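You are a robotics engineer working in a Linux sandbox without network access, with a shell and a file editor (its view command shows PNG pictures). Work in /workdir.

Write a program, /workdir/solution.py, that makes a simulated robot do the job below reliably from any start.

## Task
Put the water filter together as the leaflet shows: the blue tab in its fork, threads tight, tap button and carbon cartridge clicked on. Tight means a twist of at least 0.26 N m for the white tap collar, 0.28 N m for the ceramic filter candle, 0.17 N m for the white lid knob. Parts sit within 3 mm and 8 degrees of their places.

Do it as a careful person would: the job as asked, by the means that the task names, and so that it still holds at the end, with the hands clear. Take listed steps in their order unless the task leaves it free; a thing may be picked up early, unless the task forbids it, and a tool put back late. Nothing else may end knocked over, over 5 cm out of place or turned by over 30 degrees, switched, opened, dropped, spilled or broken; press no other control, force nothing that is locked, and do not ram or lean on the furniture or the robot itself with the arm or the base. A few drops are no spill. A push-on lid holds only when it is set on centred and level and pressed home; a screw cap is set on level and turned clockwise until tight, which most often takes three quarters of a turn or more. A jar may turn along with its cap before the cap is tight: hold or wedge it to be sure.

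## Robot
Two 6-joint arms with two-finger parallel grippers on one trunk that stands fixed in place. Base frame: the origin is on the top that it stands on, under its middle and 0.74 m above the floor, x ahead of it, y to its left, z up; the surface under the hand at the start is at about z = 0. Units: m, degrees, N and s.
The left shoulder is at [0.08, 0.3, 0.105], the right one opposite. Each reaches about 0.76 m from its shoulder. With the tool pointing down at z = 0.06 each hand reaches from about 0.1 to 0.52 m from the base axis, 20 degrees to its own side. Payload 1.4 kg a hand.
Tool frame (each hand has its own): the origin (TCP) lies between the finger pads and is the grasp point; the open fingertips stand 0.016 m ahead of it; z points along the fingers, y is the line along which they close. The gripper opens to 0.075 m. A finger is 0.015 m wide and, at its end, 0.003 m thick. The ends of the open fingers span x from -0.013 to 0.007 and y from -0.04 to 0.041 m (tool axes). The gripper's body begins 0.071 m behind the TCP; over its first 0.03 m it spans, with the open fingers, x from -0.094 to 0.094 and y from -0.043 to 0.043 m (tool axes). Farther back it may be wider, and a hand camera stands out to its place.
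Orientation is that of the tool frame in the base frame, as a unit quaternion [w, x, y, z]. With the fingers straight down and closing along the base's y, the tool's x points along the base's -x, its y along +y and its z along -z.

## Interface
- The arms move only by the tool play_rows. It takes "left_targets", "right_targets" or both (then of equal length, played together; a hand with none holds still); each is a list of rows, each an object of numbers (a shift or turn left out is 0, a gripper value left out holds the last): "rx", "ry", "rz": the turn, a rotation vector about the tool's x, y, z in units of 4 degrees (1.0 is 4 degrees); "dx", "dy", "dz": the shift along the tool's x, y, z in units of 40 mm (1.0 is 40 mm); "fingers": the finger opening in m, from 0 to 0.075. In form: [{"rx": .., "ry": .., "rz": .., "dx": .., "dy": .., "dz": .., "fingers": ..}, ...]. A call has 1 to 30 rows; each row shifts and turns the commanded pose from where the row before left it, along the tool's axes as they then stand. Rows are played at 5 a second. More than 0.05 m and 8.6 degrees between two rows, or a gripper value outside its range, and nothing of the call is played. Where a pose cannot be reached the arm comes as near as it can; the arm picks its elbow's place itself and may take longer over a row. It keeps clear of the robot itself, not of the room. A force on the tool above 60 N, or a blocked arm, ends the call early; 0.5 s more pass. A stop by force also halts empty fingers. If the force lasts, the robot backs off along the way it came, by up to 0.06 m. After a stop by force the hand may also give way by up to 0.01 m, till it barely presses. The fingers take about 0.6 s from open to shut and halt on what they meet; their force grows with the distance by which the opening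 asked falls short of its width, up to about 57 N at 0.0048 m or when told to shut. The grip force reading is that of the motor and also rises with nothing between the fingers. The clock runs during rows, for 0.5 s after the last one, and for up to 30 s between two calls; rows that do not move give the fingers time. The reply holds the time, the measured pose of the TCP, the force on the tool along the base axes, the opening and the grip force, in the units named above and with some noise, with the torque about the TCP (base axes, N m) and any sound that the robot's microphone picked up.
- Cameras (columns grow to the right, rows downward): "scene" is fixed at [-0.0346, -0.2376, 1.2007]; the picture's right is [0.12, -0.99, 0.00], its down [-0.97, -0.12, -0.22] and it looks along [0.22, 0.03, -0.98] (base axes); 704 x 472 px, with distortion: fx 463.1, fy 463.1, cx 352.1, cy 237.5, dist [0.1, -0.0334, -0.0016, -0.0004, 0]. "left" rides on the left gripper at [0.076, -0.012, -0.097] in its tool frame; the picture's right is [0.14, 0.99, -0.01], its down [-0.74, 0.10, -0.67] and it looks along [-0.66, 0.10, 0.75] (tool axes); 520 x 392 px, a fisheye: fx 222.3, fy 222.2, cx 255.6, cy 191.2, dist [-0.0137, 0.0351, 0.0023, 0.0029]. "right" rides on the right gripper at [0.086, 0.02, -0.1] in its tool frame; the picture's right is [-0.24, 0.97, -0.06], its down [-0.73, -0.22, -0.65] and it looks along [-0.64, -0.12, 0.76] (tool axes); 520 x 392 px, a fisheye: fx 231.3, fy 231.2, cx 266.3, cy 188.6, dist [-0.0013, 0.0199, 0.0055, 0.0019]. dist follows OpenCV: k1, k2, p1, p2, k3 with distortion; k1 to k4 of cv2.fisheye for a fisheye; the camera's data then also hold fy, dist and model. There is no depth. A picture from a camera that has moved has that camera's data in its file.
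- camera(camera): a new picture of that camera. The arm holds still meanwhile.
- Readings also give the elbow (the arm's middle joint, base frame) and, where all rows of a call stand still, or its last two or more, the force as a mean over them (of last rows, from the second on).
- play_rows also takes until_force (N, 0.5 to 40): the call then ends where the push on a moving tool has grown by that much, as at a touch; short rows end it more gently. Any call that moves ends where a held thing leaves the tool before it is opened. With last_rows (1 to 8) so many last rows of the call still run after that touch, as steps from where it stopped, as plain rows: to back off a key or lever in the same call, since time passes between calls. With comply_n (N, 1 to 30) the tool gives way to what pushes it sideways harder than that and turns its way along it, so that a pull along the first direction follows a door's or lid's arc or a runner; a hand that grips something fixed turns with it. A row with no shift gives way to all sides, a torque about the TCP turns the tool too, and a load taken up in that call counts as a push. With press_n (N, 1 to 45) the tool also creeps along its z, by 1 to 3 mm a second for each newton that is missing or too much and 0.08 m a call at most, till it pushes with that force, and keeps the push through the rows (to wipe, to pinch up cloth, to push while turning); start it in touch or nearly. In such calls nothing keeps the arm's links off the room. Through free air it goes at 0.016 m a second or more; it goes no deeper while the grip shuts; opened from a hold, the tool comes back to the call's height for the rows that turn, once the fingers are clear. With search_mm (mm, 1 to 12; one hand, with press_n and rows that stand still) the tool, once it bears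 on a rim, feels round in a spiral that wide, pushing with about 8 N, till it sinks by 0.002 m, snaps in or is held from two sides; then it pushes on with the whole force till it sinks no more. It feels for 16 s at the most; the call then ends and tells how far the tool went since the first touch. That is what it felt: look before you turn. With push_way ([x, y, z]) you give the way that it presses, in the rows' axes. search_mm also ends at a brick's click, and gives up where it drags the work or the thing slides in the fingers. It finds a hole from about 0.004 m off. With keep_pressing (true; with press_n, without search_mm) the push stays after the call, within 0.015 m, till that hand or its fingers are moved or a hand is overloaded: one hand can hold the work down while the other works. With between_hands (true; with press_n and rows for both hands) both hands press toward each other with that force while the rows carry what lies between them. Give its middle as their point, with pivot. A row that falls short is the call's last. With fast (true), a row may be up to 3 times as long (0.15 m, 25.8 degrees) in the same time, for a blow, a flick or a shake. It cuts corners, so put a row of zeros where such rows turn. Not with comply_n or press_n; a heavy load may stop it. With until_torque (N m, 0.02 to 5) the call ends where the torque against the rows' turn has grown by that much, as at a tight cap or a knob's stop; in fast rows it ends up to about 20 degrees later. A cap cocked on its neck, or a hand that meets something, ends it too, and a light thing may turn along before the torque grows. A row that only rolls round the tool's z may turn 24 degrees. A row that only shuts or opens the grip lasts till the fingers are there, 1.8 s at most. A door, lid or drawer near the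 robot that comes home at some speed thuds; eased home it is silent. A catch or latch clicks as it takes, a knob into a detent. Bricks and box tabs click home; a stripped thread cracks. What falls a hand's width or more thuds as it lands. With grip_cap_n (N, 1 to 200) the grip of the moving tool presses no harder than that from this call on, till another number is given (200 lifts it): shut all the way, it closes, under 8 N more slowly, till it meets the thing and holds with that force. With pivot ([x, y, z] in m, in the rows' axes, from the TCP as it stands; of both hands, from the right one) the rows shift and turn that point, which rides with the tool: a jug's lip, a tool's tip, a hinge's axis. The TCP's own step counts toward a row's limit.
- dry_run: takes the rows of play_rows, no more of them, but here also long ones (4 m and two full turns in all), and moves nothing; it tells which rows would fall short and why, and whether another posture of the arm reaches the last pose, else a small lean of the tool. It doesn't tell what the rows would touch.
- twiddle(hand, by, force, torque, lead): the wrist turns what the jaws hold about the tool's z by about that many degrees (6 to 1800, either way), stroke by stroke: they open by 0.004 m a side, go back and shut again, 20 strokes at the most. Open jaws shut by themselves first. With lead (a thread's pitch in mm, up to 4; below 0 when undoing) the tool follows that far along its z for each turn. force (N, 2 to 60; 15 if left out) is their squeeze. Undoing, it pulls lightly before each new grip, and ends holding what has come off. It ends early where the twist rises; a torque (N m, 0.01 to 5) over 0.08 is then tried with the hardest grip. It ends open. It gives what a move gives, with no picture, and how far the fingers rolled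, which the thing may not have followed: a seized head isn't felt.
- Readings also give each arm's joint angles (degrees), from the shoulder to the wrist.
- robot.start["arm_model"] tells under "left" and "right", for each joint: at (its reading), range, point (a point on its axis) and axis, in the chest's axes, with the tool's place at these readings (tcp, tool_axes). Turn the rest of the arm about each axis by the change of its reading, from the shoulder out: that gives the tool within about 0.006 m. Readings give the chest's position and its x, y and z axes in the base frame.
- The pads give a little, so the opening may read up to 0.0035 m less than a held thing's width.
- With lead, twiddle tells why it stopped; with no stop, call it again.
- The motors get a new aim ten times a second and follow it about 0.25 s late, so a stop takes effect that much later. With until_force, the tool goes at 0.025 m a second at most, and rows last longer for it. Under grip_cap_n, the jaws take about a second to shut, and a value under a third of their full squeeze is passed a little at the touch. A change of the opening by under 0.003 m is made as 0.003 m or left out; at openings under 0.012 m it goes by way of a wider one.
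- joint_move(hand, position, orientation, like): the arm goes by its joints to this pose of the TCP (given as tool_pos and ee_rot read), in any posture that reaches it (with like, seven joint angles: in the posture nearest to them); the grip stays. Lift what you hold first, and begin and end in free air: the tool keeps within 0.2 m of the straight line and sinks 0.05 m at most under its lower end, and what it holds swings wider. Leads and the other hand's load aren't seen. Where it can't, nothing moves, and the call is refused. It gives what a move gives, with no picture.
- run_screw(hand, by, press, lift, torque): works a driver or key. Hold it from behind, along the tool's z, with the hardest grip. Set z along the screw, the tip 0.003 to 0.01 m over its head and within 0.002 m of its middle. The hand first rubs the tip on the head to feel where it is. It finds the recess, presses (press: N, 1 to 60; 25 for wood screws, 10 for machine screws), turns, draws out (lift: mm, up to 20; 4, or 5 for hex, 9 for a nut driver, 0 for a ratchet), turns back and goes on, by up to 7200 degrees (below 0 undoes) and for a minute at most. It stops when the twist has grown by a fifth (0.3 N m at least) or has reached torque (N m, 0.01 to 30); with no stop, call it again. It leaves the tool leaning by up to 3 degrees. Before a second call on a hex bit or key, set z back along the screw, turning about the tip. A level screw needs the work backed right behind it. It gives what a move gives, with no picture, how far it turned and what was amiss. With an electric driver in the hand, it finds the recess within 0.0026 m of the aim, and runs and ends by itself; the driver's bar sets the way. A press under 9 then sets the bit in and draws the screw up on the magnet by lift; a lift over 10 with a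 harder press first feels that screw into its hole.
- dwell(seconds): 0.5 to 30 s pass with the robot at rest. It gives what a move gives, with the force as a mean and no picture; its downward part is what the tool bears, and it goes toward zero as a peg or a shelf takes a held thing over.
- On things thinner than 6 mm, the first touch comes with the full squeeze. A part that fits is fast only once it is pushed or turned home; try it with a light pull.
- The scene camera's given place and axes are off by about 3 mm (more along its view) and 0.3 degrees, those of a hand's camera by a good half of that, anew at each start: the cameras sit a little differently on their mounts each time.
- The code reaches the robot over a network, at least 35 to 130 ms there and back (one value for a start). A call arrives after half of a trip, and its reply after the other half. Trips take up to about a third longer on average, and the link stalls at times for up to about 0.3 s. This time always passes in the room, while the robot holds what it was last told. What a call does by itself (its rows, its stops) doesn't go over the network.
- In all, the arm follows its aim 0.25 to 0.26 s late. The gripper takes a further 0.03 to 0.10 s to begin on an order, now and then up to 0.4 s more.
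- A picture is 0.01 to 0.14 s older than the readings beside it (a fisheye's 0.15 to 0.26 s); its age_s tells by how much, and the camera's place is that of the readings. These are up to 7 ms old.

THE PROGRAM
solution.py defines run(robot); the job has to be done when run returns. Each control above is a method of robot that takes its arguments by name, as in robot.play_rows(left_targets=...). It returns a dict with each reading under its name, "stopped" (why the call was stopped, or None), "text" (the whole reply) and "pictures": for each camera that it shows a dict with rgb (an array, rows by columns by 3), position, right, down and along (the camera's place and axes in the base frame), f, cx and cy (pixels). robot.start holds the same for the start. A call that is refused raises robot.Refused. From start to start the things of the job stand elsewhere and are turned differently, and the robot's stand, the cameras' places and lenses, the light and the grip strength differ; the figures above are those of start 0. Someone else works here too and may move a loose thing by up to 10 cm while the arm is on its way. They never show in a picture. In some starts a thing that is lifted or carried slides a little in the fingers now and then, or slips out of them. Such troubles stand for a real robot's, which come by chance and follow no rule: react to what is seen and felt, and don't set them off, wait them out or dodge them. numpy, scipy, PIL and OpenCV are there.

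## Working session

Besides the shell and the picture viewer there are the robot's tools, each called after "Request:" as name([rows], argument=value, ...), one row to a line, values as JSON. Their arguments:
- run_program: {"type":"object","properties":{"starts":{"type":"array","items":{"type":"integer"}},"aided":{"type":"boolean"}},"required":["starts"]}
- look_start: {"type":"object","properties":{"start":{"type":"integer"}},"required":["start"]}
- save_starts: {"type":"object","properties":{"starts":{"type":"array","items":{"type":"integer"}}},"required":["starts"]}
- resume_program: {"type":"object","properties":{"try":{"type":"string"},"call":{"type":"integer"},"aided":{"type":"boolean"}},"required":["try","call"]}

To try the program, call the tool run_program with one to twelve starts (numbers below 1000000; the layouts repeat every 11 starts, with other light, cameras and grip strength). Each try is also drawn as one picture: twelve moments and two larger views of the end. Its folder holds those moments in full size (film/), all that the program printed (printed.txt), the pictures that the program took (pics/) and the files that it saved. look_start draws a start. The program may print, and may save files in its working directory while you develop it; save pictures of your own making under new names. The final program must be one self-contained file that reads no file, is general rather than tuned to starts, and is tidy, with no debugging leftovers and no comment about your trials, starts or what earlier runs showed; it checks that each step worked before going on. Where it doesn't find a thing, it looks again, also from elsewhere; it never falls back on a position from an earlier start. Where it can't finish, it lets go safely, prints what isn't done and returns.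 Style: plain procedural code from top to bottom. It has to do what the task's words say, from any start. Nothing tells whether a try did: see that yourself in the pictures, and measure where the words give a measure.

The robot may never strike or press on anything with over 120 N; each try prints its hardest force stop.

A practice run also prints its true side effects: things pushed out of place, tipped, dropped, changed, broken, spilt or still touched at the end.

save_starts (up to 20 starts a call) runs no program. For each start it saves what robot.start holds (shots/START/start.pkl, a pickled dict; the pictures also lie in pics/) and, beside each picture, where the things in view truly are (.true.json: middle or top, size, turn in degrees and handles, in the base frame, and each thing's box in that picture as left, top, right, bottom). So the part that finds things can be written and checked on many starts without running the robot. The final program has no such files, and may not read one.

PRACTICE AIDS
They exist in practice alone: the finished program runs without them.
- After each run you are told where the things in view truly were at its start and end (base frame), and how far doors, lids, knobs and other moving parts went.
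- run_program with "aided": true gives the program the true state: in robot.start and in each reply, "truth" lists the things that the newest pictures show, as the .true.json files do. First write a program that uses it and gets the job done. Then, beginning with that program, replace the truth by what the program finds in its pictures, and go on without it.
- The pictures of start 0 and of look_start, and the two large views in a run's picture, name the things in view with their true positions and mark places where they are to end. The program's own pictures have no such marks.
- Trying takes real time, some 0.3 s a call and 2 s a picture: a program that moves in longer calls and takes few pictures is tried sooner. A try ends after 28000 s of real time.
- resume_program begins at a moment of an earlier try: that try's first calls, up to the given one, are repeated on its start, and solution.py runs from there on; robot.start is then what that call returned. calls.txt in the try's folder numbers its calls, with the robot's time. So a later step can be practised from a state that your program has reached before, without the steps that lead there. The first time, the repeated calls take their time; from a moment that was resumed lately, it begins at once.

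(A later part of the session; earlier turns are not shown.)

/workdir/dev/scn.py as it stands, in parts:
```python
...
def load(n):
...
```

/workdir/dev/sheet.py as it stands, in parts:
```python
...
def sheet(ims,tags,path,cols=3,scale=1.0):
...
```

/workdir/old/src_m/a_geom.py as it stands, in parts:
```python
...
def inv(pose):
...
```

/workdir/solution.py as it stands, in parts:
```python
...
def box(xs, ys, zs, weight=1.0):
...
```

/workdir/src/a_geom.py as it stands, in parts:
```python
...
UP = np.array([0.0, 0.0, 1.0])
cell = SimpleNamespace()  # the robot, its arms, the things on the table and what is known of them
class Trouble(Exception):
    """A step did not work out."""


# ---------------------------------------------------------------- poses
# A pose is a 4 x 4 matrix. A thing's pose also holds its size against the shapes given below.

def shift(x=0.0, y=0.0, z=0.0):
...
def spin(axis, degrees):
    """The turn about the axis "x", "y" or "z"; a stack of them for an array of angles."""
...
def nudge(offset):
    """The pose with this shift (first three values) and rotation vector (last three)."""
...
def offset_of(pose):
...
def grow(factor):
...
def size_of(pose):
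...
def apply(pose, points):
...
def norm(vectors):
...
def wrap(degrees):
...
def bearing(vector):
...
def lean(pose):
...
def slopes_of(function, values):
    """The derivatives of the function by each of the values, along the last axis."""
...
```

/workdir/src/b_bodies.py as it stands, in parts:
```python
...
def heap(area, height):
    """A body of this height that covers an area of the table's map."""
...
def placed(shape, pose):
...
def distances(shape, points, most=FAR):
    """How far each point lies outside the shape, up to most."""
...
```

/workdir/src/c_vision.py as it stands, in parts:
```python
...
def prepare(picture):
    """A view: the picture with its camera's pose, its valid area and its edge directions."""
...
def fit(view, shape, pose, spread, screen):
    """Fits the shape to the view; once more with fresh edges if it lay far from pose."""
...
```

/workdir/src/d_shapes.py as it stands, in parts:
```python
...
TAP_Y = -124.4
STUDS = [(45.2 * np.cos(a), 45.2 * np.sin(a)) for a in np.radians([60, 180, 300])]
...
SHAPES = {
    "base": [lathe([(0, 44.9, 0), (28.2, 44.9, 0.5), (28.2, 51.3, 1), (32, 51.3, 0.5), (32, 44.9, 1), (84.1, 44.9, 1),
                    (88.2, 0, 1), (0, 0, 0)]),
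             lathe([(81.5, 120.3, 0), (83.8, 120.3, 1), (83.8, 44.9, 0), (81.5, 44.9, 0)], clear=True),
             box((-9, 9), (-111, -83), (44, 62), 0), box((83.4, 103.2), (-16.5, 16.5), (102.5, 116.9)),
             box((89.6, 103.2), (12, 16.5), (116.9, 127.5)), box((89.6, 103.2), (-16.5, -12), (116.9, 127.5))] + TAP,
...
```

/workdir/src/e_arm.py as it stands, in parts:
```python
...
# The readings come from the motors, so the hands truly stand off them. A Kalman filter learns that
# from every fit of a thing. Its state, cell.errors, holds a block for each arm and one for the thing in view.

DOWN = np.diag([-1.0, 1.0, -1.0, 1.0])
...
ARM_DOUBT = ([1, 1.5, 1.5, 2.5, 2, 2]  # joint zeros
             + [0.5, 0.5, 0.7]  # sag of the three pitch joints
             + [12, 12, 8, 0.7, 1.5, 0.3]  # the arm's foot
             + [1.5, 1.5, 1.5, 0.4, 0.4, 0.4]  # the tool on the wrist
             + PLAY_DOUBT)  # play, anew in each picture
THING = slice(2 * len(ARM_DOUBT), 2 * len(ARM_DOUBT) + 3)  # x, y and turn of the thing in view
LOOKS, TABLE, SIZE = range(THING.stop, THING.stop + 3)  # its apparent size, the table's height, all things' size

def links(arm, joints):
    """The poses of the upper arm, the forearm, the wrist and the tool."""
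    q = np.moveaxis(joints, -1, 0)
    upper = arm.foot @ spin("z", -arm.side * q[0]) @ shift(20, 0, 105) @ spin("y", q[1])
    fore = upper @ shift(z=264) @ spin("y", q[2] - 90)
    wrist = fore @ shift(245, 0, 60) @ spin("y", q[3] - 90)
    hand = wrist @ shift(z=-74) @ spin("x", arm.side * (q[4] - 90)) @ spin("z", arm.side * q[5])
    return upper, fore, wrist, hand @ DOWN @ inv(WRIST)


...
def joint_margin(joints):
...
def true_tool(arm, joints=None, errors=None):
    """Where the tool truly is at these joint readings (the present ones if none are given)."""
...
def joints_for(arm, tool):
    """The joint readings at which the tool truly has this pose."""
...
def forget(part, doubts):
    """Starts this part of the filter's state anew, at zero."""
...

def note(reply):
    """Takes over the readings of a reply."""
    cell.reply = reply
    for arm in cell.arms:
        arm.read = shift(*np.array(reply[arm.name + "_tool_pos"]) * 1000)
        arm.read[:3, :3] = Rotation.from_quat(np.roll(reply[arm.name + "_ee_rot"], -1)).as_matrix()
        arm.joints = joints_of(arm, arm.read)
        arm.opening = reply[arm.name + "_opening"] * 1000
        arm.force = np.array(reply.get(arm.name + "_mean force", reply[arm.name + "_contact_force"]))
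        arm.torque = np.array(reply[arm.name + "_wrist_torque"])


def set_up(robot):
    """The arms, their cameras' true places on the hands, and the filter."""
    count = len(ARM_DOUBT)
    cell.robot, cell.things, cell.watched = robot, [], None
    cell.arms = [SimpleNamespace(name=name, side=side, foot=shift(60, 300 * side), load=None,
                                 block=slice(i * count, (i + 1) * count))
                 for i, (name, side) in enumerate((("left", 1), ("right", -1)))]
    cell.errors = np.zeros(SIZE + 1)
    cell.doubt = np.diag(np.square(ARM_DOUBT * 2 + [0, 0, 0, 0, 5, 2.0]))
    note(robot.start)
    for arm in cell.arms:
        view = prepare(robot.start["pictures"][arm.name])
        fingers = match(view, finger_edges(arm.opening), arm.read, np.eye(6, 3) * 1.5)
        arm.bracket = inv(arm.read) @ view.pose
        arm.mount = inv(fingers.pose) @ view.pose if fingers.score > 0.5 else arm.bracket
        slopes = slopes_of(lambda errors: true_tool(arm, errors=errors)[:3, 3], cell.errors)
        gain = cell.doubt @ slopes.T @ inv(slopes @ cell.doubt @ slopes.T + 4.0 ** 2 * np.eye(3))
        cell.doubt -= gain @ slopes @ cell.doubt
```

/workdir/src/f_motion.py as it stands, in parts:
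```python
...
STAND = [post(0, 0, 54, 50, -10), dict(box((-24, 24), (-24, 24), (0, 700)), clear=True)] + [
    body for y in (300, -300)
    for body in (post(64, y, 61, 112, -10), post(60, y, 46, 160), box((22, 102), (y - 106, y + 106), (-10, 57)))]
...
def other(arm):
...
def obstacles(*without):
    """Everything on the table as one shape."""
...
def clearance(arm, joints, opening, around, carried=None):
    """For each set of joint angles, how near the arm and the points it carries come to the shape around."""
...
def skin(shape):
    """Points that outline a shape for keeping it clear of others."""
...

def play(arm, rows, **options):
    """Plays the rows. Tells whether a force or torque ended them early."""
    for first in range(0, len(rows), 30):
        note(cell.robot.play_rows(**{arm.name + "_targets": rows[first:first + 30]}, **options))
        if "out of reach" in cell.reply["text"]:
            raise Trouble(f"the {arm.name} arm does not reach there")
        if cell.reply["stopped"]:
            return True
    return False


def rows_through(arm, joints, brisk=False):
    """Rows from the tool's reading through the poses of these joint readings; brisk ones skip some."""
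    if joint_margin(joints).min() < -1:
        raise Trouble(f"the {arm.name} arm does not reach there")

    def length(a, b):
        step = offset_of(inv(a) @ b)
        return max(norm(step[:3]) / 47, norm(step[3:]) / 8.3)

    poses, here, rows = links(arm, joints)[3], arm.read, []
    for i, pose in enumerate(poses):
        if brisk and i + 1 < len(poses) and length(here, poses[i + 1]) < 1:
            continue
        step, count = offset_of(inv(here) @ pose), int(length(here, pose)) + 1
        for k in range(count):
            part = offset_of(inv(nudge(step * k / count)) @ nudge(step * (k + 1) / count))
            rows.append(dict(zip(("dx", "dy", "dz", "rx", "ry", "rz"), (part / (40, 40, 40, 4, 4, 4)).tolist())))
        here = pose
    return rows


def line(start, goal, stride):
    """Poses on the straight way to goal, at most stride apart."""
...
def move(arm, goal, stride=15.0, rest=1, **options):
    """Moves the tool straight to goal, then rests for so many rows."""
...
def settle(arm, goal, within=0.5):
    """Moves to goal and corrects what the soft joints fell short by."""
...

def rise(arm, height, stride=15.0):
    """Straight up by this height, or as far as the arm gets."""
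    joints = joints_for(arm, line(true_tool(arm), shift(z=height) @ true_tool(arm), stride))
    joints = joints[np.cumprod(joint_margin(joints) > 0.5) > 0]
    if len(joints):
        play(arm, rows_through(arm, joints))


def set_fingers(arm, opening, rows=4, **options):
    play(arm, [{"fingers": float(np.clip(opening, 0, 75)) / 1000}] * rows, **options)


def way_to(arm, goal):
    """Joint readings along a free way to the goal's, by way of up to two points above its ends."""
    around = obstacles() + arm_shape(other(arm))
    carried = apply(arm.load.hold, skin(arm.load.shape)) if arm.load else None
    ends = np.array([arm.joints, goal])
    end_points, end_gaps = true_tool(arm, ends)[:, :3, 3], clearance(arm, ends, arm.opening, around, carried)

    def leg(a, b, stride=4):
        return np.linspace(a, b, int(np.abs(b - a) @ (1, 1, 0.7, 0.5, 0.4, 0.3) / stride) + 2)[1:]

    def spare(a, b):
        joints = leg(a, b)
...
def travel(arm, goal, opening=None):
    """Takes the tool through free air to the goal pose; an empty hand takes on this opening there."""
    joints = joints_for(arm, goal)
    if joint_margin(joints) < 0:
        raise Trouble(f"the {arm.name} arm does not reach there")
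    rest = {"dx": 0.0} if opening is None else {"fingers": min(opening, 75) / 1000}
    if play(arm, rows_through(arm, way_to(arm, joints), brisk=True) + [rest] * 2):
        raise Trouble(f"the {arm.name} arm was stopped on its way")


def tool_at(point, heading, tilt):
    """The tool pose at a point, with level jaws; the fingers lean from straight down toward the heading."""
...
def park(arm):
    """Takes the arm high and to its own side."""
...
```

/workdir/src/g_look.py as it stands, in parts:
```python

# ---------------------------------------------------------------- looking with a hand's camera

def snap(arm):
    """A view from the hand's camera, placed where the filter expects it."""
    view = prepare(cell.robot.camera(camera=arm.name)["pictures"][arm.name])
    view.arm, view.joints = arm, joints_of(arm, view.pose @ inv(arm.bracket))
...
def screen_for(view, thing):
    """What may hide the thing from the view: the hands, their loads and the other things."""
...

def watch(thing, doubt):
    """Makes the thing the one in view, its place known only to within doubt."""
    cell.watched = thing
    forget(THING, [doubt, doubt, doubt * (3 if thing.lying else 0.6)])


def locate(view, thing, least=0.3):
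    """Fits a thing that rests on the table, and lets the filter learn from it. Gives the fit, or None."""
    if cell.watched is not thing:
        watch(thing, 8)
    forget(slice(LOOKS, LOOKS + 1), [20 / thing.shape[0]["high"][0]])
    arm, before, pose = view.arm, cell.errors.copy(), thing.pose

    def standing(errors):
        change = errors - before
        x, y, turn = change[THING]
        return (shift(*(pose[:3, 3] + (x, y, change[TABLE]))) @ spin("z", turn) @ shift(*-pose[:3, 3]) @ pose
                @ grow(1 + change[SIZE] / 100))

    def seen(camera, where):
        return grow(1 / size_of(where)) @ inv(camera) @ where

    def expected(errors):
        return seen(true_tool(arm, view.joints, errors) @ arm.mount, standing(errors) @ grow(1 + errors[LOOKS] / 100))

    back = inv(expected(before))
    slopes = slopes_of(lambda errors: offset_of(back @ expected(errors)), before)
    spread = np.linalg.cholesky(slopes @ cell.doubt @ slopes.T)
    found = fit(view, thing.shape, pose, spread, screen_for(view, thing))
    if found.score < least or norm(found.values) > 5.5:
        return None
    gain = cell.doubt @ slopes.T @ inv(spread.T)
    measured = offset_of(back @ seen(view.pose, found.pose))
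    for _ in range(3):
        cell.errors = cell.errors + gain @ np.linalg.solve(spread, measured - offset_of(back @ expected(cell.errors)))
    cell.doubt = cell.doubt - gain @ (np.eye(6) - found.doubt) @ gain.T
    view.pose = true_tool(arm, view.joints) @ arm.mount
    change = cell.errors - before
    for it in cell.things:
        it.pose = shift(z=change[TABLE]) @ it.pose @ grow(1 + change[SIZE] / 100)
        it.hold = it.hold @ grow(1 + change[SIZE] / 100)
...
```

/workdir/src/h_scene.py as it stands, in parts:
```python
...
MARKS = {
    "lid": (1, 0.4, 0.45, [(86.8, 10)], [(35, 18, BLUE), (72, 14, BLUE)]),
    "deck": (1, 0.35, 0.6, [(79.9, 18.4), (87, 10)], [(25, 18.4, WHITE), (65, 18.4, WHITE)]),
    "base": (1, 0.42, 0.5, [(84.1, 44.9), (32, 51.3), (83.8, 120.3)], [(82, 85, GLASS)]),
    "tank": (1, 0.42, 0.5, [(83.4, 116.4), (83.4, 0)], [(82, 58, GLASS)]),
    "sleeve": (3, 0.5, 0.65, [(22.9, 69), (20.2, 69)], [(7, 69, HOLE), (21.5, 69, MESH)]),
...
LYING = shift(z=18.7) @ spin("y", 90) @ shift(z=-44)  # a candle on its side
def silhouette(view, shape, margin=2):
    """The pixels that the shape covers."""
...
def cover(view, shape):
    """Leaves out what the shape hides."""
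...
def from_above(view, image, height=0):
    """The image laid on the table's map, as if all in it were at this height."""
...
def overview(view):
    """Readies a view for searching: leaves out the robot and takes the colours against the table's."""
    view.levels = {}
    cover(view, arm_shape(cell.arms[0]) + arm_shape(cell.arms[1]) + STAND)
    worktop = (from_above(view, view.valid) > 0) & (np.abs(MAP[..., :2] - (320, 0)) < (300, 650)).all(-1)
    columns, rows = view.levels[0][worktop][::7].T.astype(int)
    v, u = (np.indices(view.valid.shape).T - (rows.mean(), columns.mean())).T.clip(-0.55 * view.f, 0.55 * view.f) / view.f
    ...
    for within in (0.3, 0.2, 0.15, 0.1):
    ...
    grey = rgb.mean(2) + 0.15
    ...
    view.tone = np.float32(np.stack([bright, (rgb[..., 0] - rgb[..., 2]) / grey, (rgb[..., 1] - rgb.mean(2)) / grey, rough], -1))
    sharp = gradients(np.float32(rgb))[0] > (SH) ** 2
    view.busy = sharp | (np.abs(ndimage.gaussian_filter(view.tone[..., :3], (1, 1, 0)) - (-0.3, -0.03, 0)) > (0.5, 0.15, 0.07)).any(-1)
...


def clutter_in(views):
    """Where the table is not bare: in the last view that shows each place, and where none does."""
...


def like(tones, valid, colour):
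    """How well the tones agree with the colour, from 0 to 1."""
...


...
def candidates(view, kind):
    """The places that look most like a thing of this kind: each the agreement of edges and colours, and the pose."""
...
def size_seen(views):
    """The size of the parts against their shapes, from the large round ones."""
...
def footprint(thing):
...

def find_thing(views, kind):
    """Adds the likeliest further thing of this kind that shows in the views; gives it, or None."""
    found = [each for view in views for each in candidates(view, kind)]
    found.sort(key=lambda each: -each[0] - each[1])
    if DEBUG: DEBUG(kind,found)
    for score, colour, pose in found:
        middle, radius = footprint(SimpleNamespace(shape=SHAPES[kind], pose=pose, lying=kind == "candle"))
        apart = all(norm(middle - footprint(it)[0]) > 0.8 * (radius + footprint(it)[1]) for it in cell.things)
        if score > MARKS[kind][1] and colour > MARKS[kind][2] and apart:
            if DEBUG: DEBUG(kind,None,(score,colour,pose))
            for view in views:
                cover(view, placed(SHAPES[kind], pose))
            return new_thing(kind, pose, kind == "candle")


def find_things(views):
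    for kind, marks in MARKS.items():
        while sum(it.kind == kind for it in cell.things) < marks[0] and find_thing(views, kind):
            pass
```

```bash
cd /workdir; python3 - <<'E'
p='src/e_arm.py';s=open(p).read()
a=s.index('THING = slice');b=s.index('\n\n\ndef links')
s=s[:a]+'''# x, y and turn of the loose thing in view and of the filter's base; how a thing's size and lean seem in one picture
THING, BASE, LOOKS = (slice(2 * len(ARM_DOUBT) + k, 2 * len(ARM_DOUBT) + k + 3) for k in (0, 3, 6))
TABLE, SIZE = LOOKS.stop, LOOKS.stop + 1  # the table's height, and all things' size in percent'''+s[b:]
s=s.replace("holds a block for each arm and one for the thing in view.","holds a block for each arm and some for the things.")
s=s.replace('''def note(reply):
    """Takes over the readings of a reply."""
    cell.reply = reply
''','''def loosen(part, doubts):
    cell.doubt[part, part] += np.diag(np.square(doubts))


def note(reply):
    """Takes over the readings of a reply."""
    cell.reply = reply
    cell.heard += str(reply.get("heard", ""))
''')
s=s.replace("    cell.robot, cell.things, cell.watched = robot, [], None\n","""    cell.robot, cell.heard = robot, ""
    cell.things, cell.base, cell.watched, cell.size, cell.mistaken, cell.fitted = [], None, None, None, [], []
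""")
s=s.replace("[0, 0, 0, 0, 5, 2.0]","[0] * 9 + [5, 2.0]")
open(p,'w').write(s)

p='src/f_motion.py';s=open(p).read()
a=s.index('def play(');b=s.index('def rows_through')
s=s[:a]+'''def play(arm, rows, **options):
    """Plays the rows. Tells whether a force or torque ended them early."""
    for first in range(0, len(rows), 30):
        try:
            note(cell.robot.play_rows(**{arm.name + "_targets": rows[first:first + 30]}, **options))
        except cell.robot.Refused as refusal:
            raise Trouble(f"a move was refused ({refusal})")
        if cell.reply["stopped"]:
            return True
    return False


'''+s[b:]
a=s.index('def rise(');b=s.index('def set_fingers')
s=s[:a]+'''def rise(arm, height):
    """Straight up by this height, or as far as the arm gets. A hand that has pressed needs a second go."""
    goal = shift(z=height) @ true_tool(arm)
    for _ in range(2):
        joints = joints_for(arm, line(true_tool(arm), goal, 15.0))
        joints = joints[np.cumprod(joint_margin(joints) > 0.5) > 0]
        if len(joints) and goal[2, 3] - true_tool(arm)[2, 3] > min(5, height / 2):
            play(arm, rows_through(arm, joints))


'''+s[b:]
s=s.replace('''    if play(arm, rows_through(arm, way_to(arm, joints), brisk=True) + [rest] * 2):
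        raise Trouble(f"the {arm.name} arm was stopped on its way")
''','''    stopped = play(arm, rows_through(arm, way_to(arm, joints), brisk=True) + [rest] * 2)
    if stopped or norm(true_tool(arm)[:3, 3] - goal[:3, 3]) > 20:
        raise Trouble(f"the {arm.name} arm was stopped on its way")
''')
s=s.replace('''    carried = apply(arm.load.hold, skin(arm.load.shape)) if arm.load else None''','''    carried = apply(arm.load.hold, skin(arm.load.shape)) if arm.load else None''')
open(p,'w').write(s)

p='src/g_look.py';s=open(p).read()
a=s.index('def watch(')
s=s[:a]+'''def watch(thing, doubt):
    """Makes a loose thing the one in view, its place known only to within doubt."""
    cell.watched = thing
    forget(THING, [doubt, doubt, doubt * (1.0 if thing.lying else 0.6)])


def corrected(thing, change):
    """The thing's pose after this change of the filter's state."""
    x, y, turn = change[BASE] if thing is cell.base else change[THING] * (thing is cell.watched)
    place = thing.pose[:3, 3]
    return (shift(*place + (x, y, change[TABLE])) @ spin("z", turn) @ shift(*-place) @ thing.pose
            @ grow(1 + change[SIZE] / 100))


def best_fit(view, thing, pose, spreads):
    """Fits the thing with wider and wider spreads, till one fits well. Gives the fit and its spread's number."""
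    screen, best = screen_for(view, thing), None
    for number, spread in enumerate(spreads):
        found = fit(view, thing.face, pose, spread, screen)
        if norm(found.values) < 5.5 and found.score > (best[0].score + 0.08 if best else LEAST + 0.05 * number):
            best = found, number
        if best and best[0].score > GOOD and norm(best[0].values) < 3.5:
            break
    return best or (None, None)


def locate(view, thing):
    """Fits a thing that rests on the table, and lets the filter learn from it. Gives the fit, or None."""
    forget(LOOKS, np.array([20, 30, 30]) / thing.face[0]["high"][0])
    arm, before = view.arm, cell.errors.copy()

    def seen(camera, where):
        return grow(1 / size_of(where)) @ inv(camera) @ where

    def expected(errors):
        size, *leans = errors[LOOKS]
        where = corrected(thing, errors - before) @ nudge([0, 0, 0, *leans, 0]) @ grow(1 + size / 100)
        return seen(true_tool(arm, view.joints, errors) @ arm.mount, where)

    back, place = inv(expected(before)), BASE if thing is cell.base else THING
    slopes = slopes_of(lambda errors: offset_of(back @ expected(errors)), before)
    slacks = [np.array([1, 1, 0.5]) * slack for slack in ((0, 4, 14) if thing is cell.base else (0, 14))]
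    spreads = [np.linalg.cholesky(slopes @ cell.doubt @ slopes.T + slopes[:, place] * slack ** 2 @ slopes[:, place].T)
               for slack in slacks]
    found, number = best_fit(view, thing, thing.pose, spreads)
    if not found:
        return None
    loosen(place, slacks[number])
    gain = cell.doubt @ slopes.T @ inv(spreads[number].T)
    measured = offset_of(back @ seen(view.pose, found.pose))
    for _ in range(3):
        missing = measured - offset_of(back @ expected(cell.errors))
        cell.errors = cell.errors + gain @ np.linalg.solve(spreads[number], missing)
    cell.doubt = cell.doubt - gain @ (np.eye(6) - found.doubt) @ gain.T
    view.pose = true_tool(arm, view.joints) @ arm.mount
    change = cell.errors - before
    growth = grow(1 + change[SIZE] / 100)
    cell.size *= growth[0, 0]
    for it in cell.things:
        it.pose, it.hold, it.grasped = corrected(it, change), it.hold @ growth, it.grasped @ growth
    return found


def see_base(arm):
    """Takes a picture and finds the filter in it. Gives the view."""
    view = snap(arm)
    if not locate(view, cell.base):
        raise Lost("the filter's base is not where it was seen")
    return view


def check_hold(view):
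    """Fits the hand's load and notes how it sits in the fingers; it may have slid since it was grasped."""
    arm, thing = view.arm, view.arm.load
    tool = view.pose @ inv(arm.mount)
    axes, grip = thing.grasped[:3, :3].T / size_of(thing.grasped), apply(inv(thing.grasped), (0, 0, 6))
    ray = grip - apply(inv(thing.grasped), arm.mount[:3, 3])
    seeming = np.r_[ray * 0.25 / thing.face[0]["high"][0], 0, 0, 0]
    spreads = []
    for slide in (1.0, 3.5):
        turns = axes * (1.0, 2.5 * slide, 1.0)
        spreads.append(np.c_[np.block([[axes * (1.2 * slide, 0.6, 1.2 * slide), np.cross(grip, np.radians(turns.T)).T],
                                       [np.zeros((3, 3)), turns]]), seeming])
    found, number = best_fit(view, thing, tool @ thing.grasped, spreads)
    if found:
        thing.hold = thing.grasped @ nudge(spreads[number][:, :6] @ found.values[:6])
        thing.grasped = thing.hold if number else thing.grasped
    return found


def new_thing(kind, pose, lying=False):
    """shape: all its bodies; face: those that it is recognised by; hold: its pose in the tool's axes while held."""
    cell.count += 1
    return SimpleNamespace(number=cell.count, kind=kind, shape=SHAPES[kind], face=SHAPES[kind], pose=pose, lying=lying,
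                           hold=np.eye(4), grasped=np.eye(4))


def calibrate(arm):
    """Looks at the base from several sides, so that the filter knows the arm's errors there."""
    park(other(arm))
    for swing, tilt, back, side in ((0, 35, 50, 0), (30, 20, 70, 50), (-35, 45, 40, -50), (0, 50, 130, 0), (0, 25, 20, 0)):
        middle = cell.base.pose[:3, 3]
        heading = bearing(middle - arm.foot[:3, 3]) + swing * arm.side
        back += max(norm(middle - arm.foot[:3, 3]) - 520, 0)
        point = apply(shift(*middle) @ spin("z", heading), (-back, side * arm.side, 185))
        goals = np.array([tool_at(point, heading, tilt + more) for more in (0, 10, 20, 30)])
        good = merits(arm, goals, (0,), arm.opening, obstacles()) > 12
        if good.any():
            travel(arm, goals[good][0])
            see_base(arm)
    arm.calibrated = True
'''
s=s.replace('''# ---------------------------------------------------------------- looking with a hand's camera
''','''# ---------------------------------------------------------------- looking with a hand's camera

LEAST, GOOD = 0.3, 0.5  # the agreement of a thing's edges at which it counts as seen, and as well seen

''')
open(p,'w').write(s)
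p='src/e_arm.py';s=open(p).read()
s=s.replace('cell.robot, cell.heard = robot, ""','cell.robot, cell.heard, cell.count = robot, "", 0').replace("load=None,\n","load=None, calibrated=False,\n")
open(p,'w').write(s)
p='src/a_geom.py';s=open(p).read()
s=s.replace('''    """A step did not work out."""
''','''    """A step did not work out."""


class Lost(Trouble):
    """A thing is not where it was last seen."""
''')
open(p,'w').write(s)

p='src/h_scene.py';s=open(p).read()
s=s.replace("(SH) ** 2","0.07 ** 2")
a=s.index('def clutter_in');b=s.index('def like(')
s=s[:a]+s[b:]
a=s.index('def find_thing(')
s=s[:a]+'''def find_thing(views, kind):
    """The likeliest further thing of this kind that shows in the views, or None."""
    found = sorted((each for view in views for each in candidates(view, kind)), key=lambda each: -each[0] - each[1])
    for score, colour, pose in found:
        thing = new_thing(kind, pose, kind == "candle")
        middle, radius = footprint(thing)
        taken = cell.things + [it for it in cell.mistaken if it.kind == kind]
        apart = all(norm(middle - footprint(it)[0]) > 0.8 * (radius + footprint(it)[1]) for it in taken)
        if score > MARKS[kind][1] and colour > MARKS[kind][2] and apart and distances(cell.clutter[1:], np.r_[middle, 0]) > 0:
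            return thing


def missing(kind):
    return MARKS[kind][0] - cell.fitted.count(kind) - sum(it.kind == kind for it in cell.things)


def find_things(views):
    """Adds the missing things that show in the views, and maps what else stands on the table."""
    cell.size = cell.size or size_seen(views[-1:])
    for thing in cell.things:
        cover(views[-1], placed(thing.shape, thing.pose))
    map_clutter(views)
    for kind in MARKS:
        while missing(kind) > 0 and (thing := find_thing(views, kind)):
            cell.things.append(thing)
            for view in views:
                cover(view, placed(thing.shape, thing.pose))
    map_clutter(views)


def map_clutter(views):
    """What is not bare table in any view that shows it: low things, and large bright ones that stand up tall."""
    def rounded(area, operation, width):
        disc = cv2.getStructuringElement(cv2.MORPH_ELLIPSE, (int(width / PITCH) | 1,) * 2)
        return cv2.morphologyEx(np.uint8(area), operation, disc) > 0

    known = sum((placed(thing.shape, thing.pose) for thing in cell.things), [])
    seen, cell.bare, bright = (np.zeros(MAP.shape[:2], bool) for _ in range(3))
    for view in views:
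        shows = from_above(view, view.valid * ~silhouette(view, known, 4)) > 0
        busy = shows & (from_above(view, np.uint8(view.busy)) > 0)
        bright |= busy & (from_above(view, view.tone)[..., 0] > -0.1)
        seen, cell.bare = seen | shows, cell.bare | shows & ~rounded(busy, cv2.MORPH_CLOSE, 18)
    low = rounded(rounded(seen & ~cell.bare, cv2.MORPH_OPEN, 16), cv2.MORPH_ERODE, 6)
    tall = rounded(rounded(bright & low, cv2.MORPH_CLOSE, 45), cv2.MORPH_OPEN, 110) & (MAP[..., 0] > 450)
    cell.bare, cell.clutter = ~low & (seen | np.roll(cell.bare, 0)), [heap(low, 45), heap(tall, 290)]


def scene_view():
    picture = cell.robot.camera(camera="scene")["pictures"]["scene"]
    return overview(prepare(picture))


def survey(kinds, views=()):
    """Finds all things anew, with the arms swung aside; looks again from elsewhere while one of these kinds is missing."""
    views = list(views)
    for heading, out, height in ((105, 270, 250), (135, 400, 260), (35, 270, 250)):
        for arm in cell.arms:
            if heading > 105:
                travel(arm, arm.foot @ spin("z", heading * arm.side) @ tool_at((270, 0, 250), 0, 40))
            travel(arm, arm.foot @ spin("z", heading * arm.side) @ tool_at((out, 0, height), 0, 40))
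        views.append(scene_view())
        if heading == 105:
            cell.things = [cell.base] if cell.fitted else []
            if cell.fitted:
                find_base(views[-1])
        find_things(views)
        if not any(missing(kind) for kind in kinds):
            break
    if not cell.fitted:
        cell.base = next((thing for thing in cell.things if thing.kind == "base"), None)
        forget(BASE, [8, 8, 2])


def find_base(view):
    """Finds the partly built filter again if it has been moved."""
    base = cell.base
    near, far = (fit(view, base.shape, base.pose, np.eye(6)[:, (0, 1, 5)] * spread, []) for spread in ((7, 7, 1), (45, 45, 8)))
    if far.score > near.score + 0.08:
        base.pose = far.pose
        forget(BASE, [8, 8, 2])
'''
open(p,'w').write(s)
E
cat > src/i_plan.py <<'E'


# ---------------------------------------------------------------- choosing an arm and a grasp

def part(seat, rim, rests, height, depth, width, tilts, squeeze, aside=0.0):
    """seat: its height in the filter; rim: the height that it has to clear on its way down; rests: how far above
    its seat it may stay before it is pushed or screwed home. The fingers pinch it at this height, depth beyond the
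    tool's point, where it has this width, with one of the tilts (the first is best) and this squeeze."""
    return SimpleNamespace(seat=seat, rim=rim, rests=rests, height=height, depth=depth, width=width, tilts=tilts,
                           squeeze=squeeze, aside=aside)


PARTS = {
    "seal": part(71.5, 88.7, 14, 3.4, 13, 29.8, (20, 10, 30, 40), 0),
    "spindle": part(53.2, 88.7, 0, 50, 8, 9.6, (20, 10, 30, 40, 50), 25),
    "collar": part(78.4, 113.4, 19, 11, 10, 31.6, (20, 10, 30, 40), 40),
    "button": part(104, 113.4, 4, 8, 10, 26.8, (20, 10, 30, 40), 40),
    "mineral": part(46.5, 51.3, 0, 36, 11, 24.8, (10, 0, 20, 30), 30),
    "carbon": part(77.1, 85.8, 4, 18, 7, 53.6, (10, 0, 20, 30), 40),
    "deck": part(112.9, 127.5, 0, 33, 6, 16.8, (30, 20, 40, 50, 60), 57),
    "washer": part(131.3, 150.6, 0, 3.4, 13, 33.6, (25, 15, 35, 45), 8),
    "candle": part(135.8, 150.6, 10, 55, 4, 37.4, (62, 70), 40),
    "candle's top": part(135.8, 228.6, 0, 87, 8, 23.6, (45, 35, 55, 65), 57),
    "sleeve": part(131.3, 228.6, 0, 55, 6, 45.8, (45, 55, 65), 8),
    "tank": part(125.2, 228.6, 0, 107, 7, 2.1, (55, 45, 65), 57, 82.3),
    "lid": part(234.7, 241.6, 0, 29, 10, 23, (40, 30, 50, 60), 57),
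    "knob": part(269.8, 281.2, 8, 21, 8, 34.6, (45, 35, 55), 40),
}
TURNS = np.arange(-180.0, 180.0, 10.0)
HOVER = 36.0  # the hand looks at a thing from this far above its grasp


def grasp_of(kind, pose, turn, tilt, way=1):
    """The tool pose for this grasp; a stack of them for an array of turns. way is 1 or -1: the tank's side."""
    spec = PARTS[kind]
    pinch = pose @ spin("z", turn) @ shift(0, way * spec.aside, spec.height) @ grow(1 / size_of(pose))
    return pinch @ spin("y", -tilt) @ DOWN @ shift(-0.35 * spec.depth * min(tilt / 15, 1), 0, -spec.depth)


def open_width(kind):
    return min(PARTS[kind].width * cell.size + 16, 75.0)


def merits(arm, tools, lifts, opening, around):
    """How good each tool pose is, reached from so far above; -inf where it does not do."""
    joints = np.array([joints_for(arm, shift(z=lift) @ tools) for lift in lifts])
    margin, gap = joint_margin(joints).min(0), np.full(len(tools), -99.0)
    able = margin > 2
    if able.any():
        gap[able] = clearance(arm, joints[:, able].reshape(-1, 6), opening, around).reshape(len(lifts), -1).min(0)
    merit = np.minimum(gap, 12) + 0.6 * np.minimum(margin, 14) - 0.025 * norm(joints[0, :, 4:] - (90, 0))
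    return np.where(gap > 1.5, merit, -np.inf)


def stroke_merits(merit):
    """For each turn, how good the clockwise stroke that begins there is, and how far it can go."""
    following = np.minimum.accumulate([np.roll(merit, k) for k in range(13)])
    worth = following + 1.2 * np.arange(13)[:, None] - 12
    worth[:3] = -np.inf
    return worth.max(0), 10.0 * worth.argmax(0)


def plans(thing, start, goal, fitted):
    """The ways to take the thing from start to goal with one grasp, best first. fitted: goal is its seat."""
    spec, around, opening, found = PARTS[thing.kind], obstacles(thing), open_width(thing.kind), []
    top = (spec.rim - spec.seat) * cell.size + 14 if fitted else HOVER
    turns = [np.zeros(1) if lean(pose) > 45 else TURNS for pose in (start, goal)]
    for arm in cell.arms:
        for way in (1, -1) if spec.aside else (1,):
            for tilt in spec.tilts:
                pick = merits(arm, grasp_of(thing.kind, start, turns[0], tilt, way), (0, HOVER), opening, around)
                if pick.max() == -np.inf:
                    continue
                put = merits(arm, grasp_of(thing.kind, goal, turns[1], tilt, way), (0, top / 2, top), opening, around)
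                put, strokes = stroke_merits(put) if fitted and thing.kind in TWISTS else (put, np.zeros(len(put)))
                i, j = [np.minimum(pick, put).argmax()] * 2 if thing.kind == "deck" else (pick.argmax(), put.argmax())
                merit = min(pick[i], put[j]) + 0.2 * pick[i] + 0.5 * put[j] - 0.12 * abs(tilt - spec.tilts[0])
                found.append(SimpleNamespace(arm=arm, way=way, tilt=tilt, pick=turns[0][i], put=turns[1][j],
                                             stroke=strokes[j], merit=merit))
    return sorted((plan for plan in found if plan.merit > -np.inf), key=lambda plan: -plan.merit)


def free_places(thing):
    """Poses on the bare table where the thing could be set down between the arms, the likeliest first."""
    radius = (50 if thing.lying else 100 if thing.kind == "deck" else thing.shape[0]["high"][0]) * cell.size
    bare = cv2.distanceTransform(np.uint8(cell.bare), cv2.DIST_L2, 5)[::10, ::10] * PITCH
    places = MAP[::10, ::10] + cell.errors[TABLE] * UP
    others = [it for it in cell.things if it is not thing]
    gaps = [norm(places[..., :2] - footprint(it)[0]) - footprint(it)[1] - 30 * (it.lying or it is cell.base) for it in others]
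    room = np.min([bare] + gaps + [distances(STAND, places + 20 * UP, 200.0)], 0) - radius
    reach = np.max([norm(places - arm.foot[:3, 3]) for arm in cell.arms], 0)
    merit = np.where((room > 14) & (places[..., 0] > 120), np.minimum(room, 60) - 0.3 * reach, -np.inf)
    while merit.max() > -np.inf:
        place = places[np.unravel_index(merit.argmax(), merit.shape)]
        merit[norm(places - place) < 55] = -np.inf
        for turn in range(0, 360, 45) if thing.lying or thing.kind == "deck" else (0,):
            yield shift(*place) @ spin("z", turn) @ grow(cell.size) @ (LYING if thing.lying else np.eye(4))


def stopover(thing, goal):
    """A place from where the thing can be taken to its seat, and the plan that gets it there; or None."""
    best = None
    for count, pose in enumerate(free_places(thing)):
        first = plans(thing, thing.pose, pose, False)
        second = first and plans(thing, pose, goal, True)
        if second and (not best or min(first[0].merit, second[0].merit) > best[0]):
            best = min(first[0].merit, second[0].merit), pose, first[0]
        if count > 150 or best and best[0] + count / 3 > 26:
            break
    return best and best[1:]


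def seat_of(kind, stud=0):
    """Where a part belongs, in the base's axes."""
    if kind in ("seal", "spindle", "collar", "button"):
        return shift(0, TAP_Y, PARTS[kind].seat)
    if kind in ("washer", "candle", "sleeve"):
        return shift(*STUDS[stud], PARTS[kind].seat)
    return shift(z=PARTS[kind].seat)
E
cat > src/j_hands.py <<'E'


# ---------------------------------------------------------------- picking up and setting down

def push_way(arm, way=-UP):
    """This direction of the room in the axes of the arm's rows."""
    here, there = links(arm, joints_for(arm, np.array([shift(*way * step) @ true_tool(arm) for step in (0, 10)])))[3]
    step = (inv(here) @ there)[:3, 3]
    return (step / norm(step)).tolist()


def press(arm, force, rows=5, way=-UP, **options):
    """Pushes with this force. Gives how far the hand sank."""
    before = true_tool(arm)[2, 3]
    play(arm, [{"dx": 0.0}] * rows, press_n=force, push_way=push_way(arm, way), **options)
    return before - true_tool(arm)[2, 3]


def lower(arm, goal, force=4):
    """Lets the hand down gently to the goal's height, or till it rests. Gives how far above the goal it ends."""
    for _ in range(6):
        left = true_tool(arm)[2, 3] - goal[2, 3]
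        rows = int(np.clip(left / 2 + 3, 4, 30))
        sunk = press(arm, force, rows)
        if left - sunk < 0.5 or sunk < 0.2 * rows:
            break
    return true_tool(arm)[2, 3] - goal[2, 3]


def grip(arm, kind, squeeze):
    """Shuts the fingers on a part; with no squeeze, only a little beyond its width."""
    width = PARTS[kind].width * cell.size
    if squeeze:
        set_fingers(arm, 0, 5, grip_cap_n=squeeze)
    else:
        set_fingers(arm, width - 1.0, 3, grip_cap_n=200)
    if not width - 6 < arm.opening < width + 4:
        raise Trouble(f"the fingers missed the {kind}")


def take(thing, plan):
    """Goes down on the thing from above it, grips it and lifts it."""
    arm, spec = plan.arm, PARTS[thing.kind]
    grasp = grasp_of(thing.kind, thing.pose, plan.pick, plan.tilt, plan.way)
    thin = spec.height < 5
    move(arm, shift(z=4 * thin) @ grasp, 8.0)
    settle(arm, shift(z=4 * thin) @ grasp, 0.8)
    off = offset_of(inv(true_tool(arm)) @ shift(z=4 * thin) @ grasp)
    if thin:
        lower(arm, grasp, 3)
    thing.hold = nudge(off * (1, 0, 1 - thin, 0, 1, 0)) @ inv(grasp) @ thing.pose @ spin("z", plan.pick)
    thing.grasped = thing.hold = thing.hold @ spin("z", -plan.pick * (thing.kind == "deck"))
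    grip(arm, thing.kind, spec.squeeze)
    arm.load = thing
    rise(arm, HOVER)


def pick(thing, plan):
    """Finds the thing with the hand's camera and picks it up."""
    arm = plan.arm

    def above(height):
        return shift(z=height) @ grasp_of(thing.kind, thing.pose, plan.pick, plan.tilt, plan.way)

    park(other(arm))
    travel(arm, above(HOVER), open_width(thing.kind))
    watch(thing, 8)
    for _ in range(4):
        if not locate(snap(arm), thing):
            cell.mistaken.append(thing)
            raise Lost(f"the {thing.kind} is not where it was seen")
        if norm(true_tool(arm)[:2, 3] - above(0)[:2, 3]) < 4:
            break
        move(arm, above(HOVER * 0.8))
    take(thing, plan)


def let_go(arm, height=HOVER):
    set_fingers(arm, arm.opening + 13, 3)
    arm.load = None
    rise(arm, height)


def set_down(plan, pose):
    """Sets the load down on the table at this pose."""
    arm, thing = plan.arm, plan.arm.load
    for _ in range(2):
        goal = pose @ spin("z", plan.put * (thing.kind != "deck")) @ inv(thing.hold)
        travel(arm, shift(z=25) @ goal)
        before = thing.hold
        check_hold(snap(arm))
        if norm(offset_of(inv(before) @ thing.hold)) < 4:
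            break
    lower(arm, shift(z=-5) @ goal)
    thing.pose = pose
    let_go(arm)
E
cat > src/k_build.py <<'E'


# ---------------------------------------------------------------- building the filter

TWISTS = {"collar": (0.26, 5), "candle": (0.28, 5), "knob": (0.17, 15)}  # the twist that is tight, the push meanwhile
PUSHES = {"seal": (4.6, 23.2, (12, 20)), "button": (18, 6, (20, 28, 34, 40, 45)), "carbon": (29.6, 6, (20, 28, 34, 40, 45))}


def align(plan, seat, height):
    """Brings the load to this height above its seat, by eye. Gives the tool's pose with the load in its seat."""
    arm, thing = plan.arm, plan.arm.load

    def goal():
        return cell.base.pose @ seat @ spin("z", plan.put * (thing.kind != "deck")) @ inv(thing.hold)

    travel(arm, shift(z=height + 6) @ goal())
    for count in range(5):
        if not check_hold(see_base(arm)):
            raise Trouble(f"the {thing.kind} does not show in the fingers")
        off = offset_of(inv(cell.base.pose @ seat) @ true_tool(arm) @ inv(goal()) @ cell.base.pose @ seat)
        if count and norm(off[:2]) < 0.6 and norm(off[3:]) < 1.2:
            break
        move(arm, shift(z=height) @ goal())
    return goal()


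def turn_rows(arm, centre, degrees):
    """Rows that swing the tool round an upright axis."""
    count = int(abs(degrees) / 8) + 1
    turns = shift(*centre) @ spin("z", np.arange(1, count + 1) * degrees / count) @ shift(*-centre)
    return rows_through(arm, joints_for(arm, turns @ true_tool(arm)))


def put_in(plan, seat):
    """Lowers the load into its place, as far as it goes with a light push."""
    arm, kind = plan.arm, plan.arm.load.kind
    spec = PARTS[kind]
    for _ in range(3):
        goal = align(plan, seat, (spec.rim - spec.seat) * cell.size + 6)
        if not spec.squeeze:
            move(arm, shift(z=spec.rests * cell.size) @ goal, 3.0)
            return
        enough = spec.rests * cell.size + 2.5
        if lower(arm, goal) < enough:
            return
        if kind == "deck":
            for degrees in (2.5, -5, 2.5):
                play(arm, turn_rows(arm, cell.base.pose[:3, 3], degrees) + [{"dx": 0.0}] * 2, press_n=4, push_way=push_way(arm))
                if true_tool(arm)[2, 3] - goal[2, 3] < enough:
                    return
        else:
            press(arm, 4, search_mm=3)
            if lower(arm, goal) < enough:
                return
        rise(arm, goal[2, 3] + (spec.rim - spec.seat) * cell.size + 12 - true_tool(arm)[2, 3])
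        loosen(BASE, (1.5, 1.5, 1))
    raise Trouble(f"the {kind} does not go into its place")


def push_home(kind, seat, plan):
    """Pushes the part down with the fingertips, harder and harder; one that clicks on, till it clicks."""
    arm, (top, opening, forces) = plan.arm, PUSHES[kind]

    def tips(height):
        return (cell.base.pose @ seat @ shift(z=top + height) @ grow(1 / cell.size) @ spin("z", plan.put)
                @ spin("y", -plan.tilt) @ DOWN @ shift(-5.5, 0, -16))

    start = PARTS[kind].rests + 8
    set_fingers(arm, opening * cell.size, 3, grip_cap_n=200)
    move(arm, tips(start))
    if opening > 10:
        see_base(arm)
    settle(arm, tips(start), 0.4)
    inward = -apply(cell.base.pose, seat[:3, 3] * (1, 1, 0)) + cell.base.pose[:3, 3]
    lower(arm, tips(0), 6)
    for force in forces:
        press(arm, force, 5, inward / 900 - UP)
        if clicked():
            break
    rise(arm, HOVER)
    set_fingers(arm, 45, 2)


def clicked():
    return "snap" in cell.heard or "click" in cell.heard


def twist(arm, kind, centre, degrees):
    """Turns the part in the fingers clockwise. Tells whether it is tight now."""
    tight, push = TWISTS[kind]
    if not play(arm, turn_rows(arm, centre, -degrees), press_n=push, push_way=push_way(arm), until_torque=0.15):
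        return False
    for _ in range(7):
        play(arm, turn_rows(arm, centre, -3) + [{"dx": 0.0}] * 2, press_n=push, push_way=push_way(arm))
        if arm.torque[2] > 1.45 * tight + 0.05:
            return True
    return False


def screw(kind, seat):
    """Screws the part down, stroke by stroke, till it is tight."""
    name, found = "candle's top" if kind == "candle" else kind, []
    opening = PARTS[name].width * cell.size + 12
    for arm in cell.arms:
        for tilt in PARTS[name].tilts:
            tools = grasp_of(name, cell.base.pose @ seat @ shift(z=3), TURNS, tilt)
            worth, strokes = stroke_merits(merits(arm, tools, (0, 20), opening, obstacles()))
            near = norm(true_tool(arm)[:3, 3] - tools[0, :3, 3]) < 120
            found.append((worth.max() + 5 * near - 0.1 * tilt, arm, tilt, TURNS[worth.argmax()], strokes[worth.argmax()]))
    merit, arm, tilt, turn, stroke = max(found, key=lambda each: each[0])
    if merit == -np.inf:
        raise Trouble(f"no hand can turn the {kind}")

    def grasp(turn, height=3):
        return grasp_of(name, cell.base.pose @ seat @ shift(z=height), turn, tilt)

    park(other(arm))
    travel(arm, grasp(turn, 30), opening)
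    see_base(arm)
    for count in range(int(1700 / stroke)):
        move(arm, grasp(turn), 8.0)
        grip(arm, name, 57)
        done = twist(arm, kind, apply(cell.base.pose, seat[:3, 3]), stroke)
        set_fingers(arm, opening, 3)
        if done:
            rise(arm, HOVER)
            return arm
        now = wrap(bearing((inv(cell.base.pose) @ true_tool(arm))[:3, 1]) - 90 - turn + stroke / 2) + turn - stroke / 2
        play(arm, rows_through(arm, joints_for(arm, grasp(np.linspace(now, turn, int(abs(turn - now) / 8) + 2)[1:]))))
        loosen(BASE, (1, 1, 0.5))
        see_base(arm)
    rise(arm, HOVER)
    raise Trouble(f"the {kind} does not get tight")


def seat_check(arm, kind, seat):
    """How far the part sits off its seat, as a shift and a turn; None if it does not show there."""
    loosen(BASE, (1.5, 1.5, 1))
    wide = kind in ("deck", "tank", "lid")
    view = snap(arm)
    locate(view, cell.base)
    spread = [1.0, 1.0, 3, 1.5, 1.5, 3 if kind == "deck" else 0.01] if wide else [0.7, 0.7, 4, 3, 3, 0.01]
    found = fit(view, SHAPES[kind], cell.base.pose @ seat, spread, screen_for(view, None))
    return offset_of(inv(cell.base.pose @ seat) @ found.pose) if found.score > LEAST else None


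def add_to_filter(kind, seat, off):
    """From now on the part belongs to the filter's shape. What comes on a wide part goes by where that part lies."""
    base, play_in_seat = cell.base, shift(*off[:2]) @ spin("z", off[5])
    if kind in ("deck", "tank", "lid"):
        base.pose = base.pose @ play_in_seat
        base.shape, base.face = placed(base.shape, inv(play_in_seat)), placed(base.face, inv(play_in_seat))
    base.shape = base.shape + placed(SHAPES[kind], seat)
    base.face = (base.face if kind not in ("deck", "lid") else []) + placed(SHAPES[kind], seat)
    cell.fitted.append(kind)


def fetch(kind, seat):
    """Picks up a part of this kind so that it can be put in its seat, by way of a stopover if need be."""
    for _ in range(3):
        if not any(thing.kind == kind for thing in cell.things):
            survey([kind])
        loose = [thing for thing in cell.things if thing.kind == kind]
        if not loose:
            raise Trouble(f"no {kind} is to be seen")
        ways = [(plan, thing) for thing in loose for plan in plans(thing, thing.pose, cell.base.pose @ seat, True)[:1]]
        if ways:
            plan, thing = max(ways, key=lambda way: way[0].merit)
            if not plan.arm.calibrated:
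                calibrate(plan.arm)
            pick(thing, plan)
            return plan
        for thing in loose:
            if stop := stopover(thing, cell.base.pose @ seat):
                pick(thing, stop[1])
                set_down(stop[1], stop[0])
                break
    raise Trouble(f"no hand can bring the {kind} to its place")


def fit_part(kind, stud):
    seat = seat_of(kind, stud)
    plan = fetch(kind, seat)
    arm, thing, cell.heard = plan.arm, plan.arm.load, ""
    loosen(BASE, (0.4, 0.4, 0.15))
    put_in(plan, seat)
    tight = kind in TWISTS and twist(arm, kind, apply(cell.base.pose, seat[:3, 3]), plan.stroke)
    cell.things.remove(thing)
    let_go(arm)
    if kind in PUSHES and not clicked():
        push_home(kind, seat, plan)
    if kind in TWISTS and not tight:
        arm = screw(kind, seat)
    off = seat_check(arm, kind, seat)
    if off is None or abs(off[2]) > 2.5:
        raise Trouble(f"the {kind} is not in its place")
    add_to_filter(kind, seat, off)
E
cat > src/z_run.py <<'E'


STEPS = [(kind, stud) for kind in PARTS if kind in MARKS for stud in range(MARKS[kind][0])]


def begin(robot):
    set_up(robot)
    first = overview(prepare(robot.start["pictures"]["scene"]))
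    cell.clutter = [box((-100, 900), (-1200, 1200), (-10, 130)), box((600, 900), (-1200, 1200), (0, 400))]
    for arm in cell.arms:
        rise(arm, 50)
    survey(MARKS, [first])
E
cat > /tmp/t5.py <<'E'
exec(open('/workdir/dev/scn.py').read());exec(open('/workdir/src/z_run.py').read())
for n in map(int,sys.argv[1:]):
    S=load(n);V=[];cell.clutter=[]
    for reply,pic in((S['start'],S['start']['pictures']['scene']),(S['reply'],S['scene'])):
        note(reply);V.append(overview(prepare(pic)))
    find_things(V);cell.base=[t for t in cell.things if t.kind=='base'][0]
    pickle.dump({k:v for k,v in vars(cell).items() if k not in('robot','reply')},open(f'/tmp/cell{n}.pkl','wb'))
    im=np.clip(from_above(V[1],V[1].rgb)*200,0,255).astype(np.uint8);im[cell.clutter[0]['map']==0,1]//=3;im[cell.clutter[1]['map']==0,2]//=4;im[~cell.bare,0]//=2
    cv2.imwrite(f'/tmp/clut{n}.png',im[::-1,::-1,::-1]);print(n,[k for k in MARKS if missing(k)])
E
export OMP_NUM_THREADS=1; python3 /tmp/t5.py 0 1 2 3 4 5 > /tmp/o1 2>&1 & python3 /tmp/t5.py 6 7 8 9 10 > /tmp/o2 2>&1; wait; cat /tmp/o1 /tmp/o2
python3 - <<'E'
import cv2,numpy as np,sys
sys.path.insert(0,'dev');from sheet import sheet
N=range(11)
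sheet([cv2.imread(f'/tmp/clut{n}.png')[:,:,::-1] for n in N],N,'/tmp/m.png',cols=3,scale=0.65)
E
```

```text
0 ['candle']
1 ['deck']
2 []
3 ['washer']
4 []
5 ['deck']
6 ['knob', 'carbon']
7 []
8 ['deck']
9 []
10 ['deck', 'sleeve']
```

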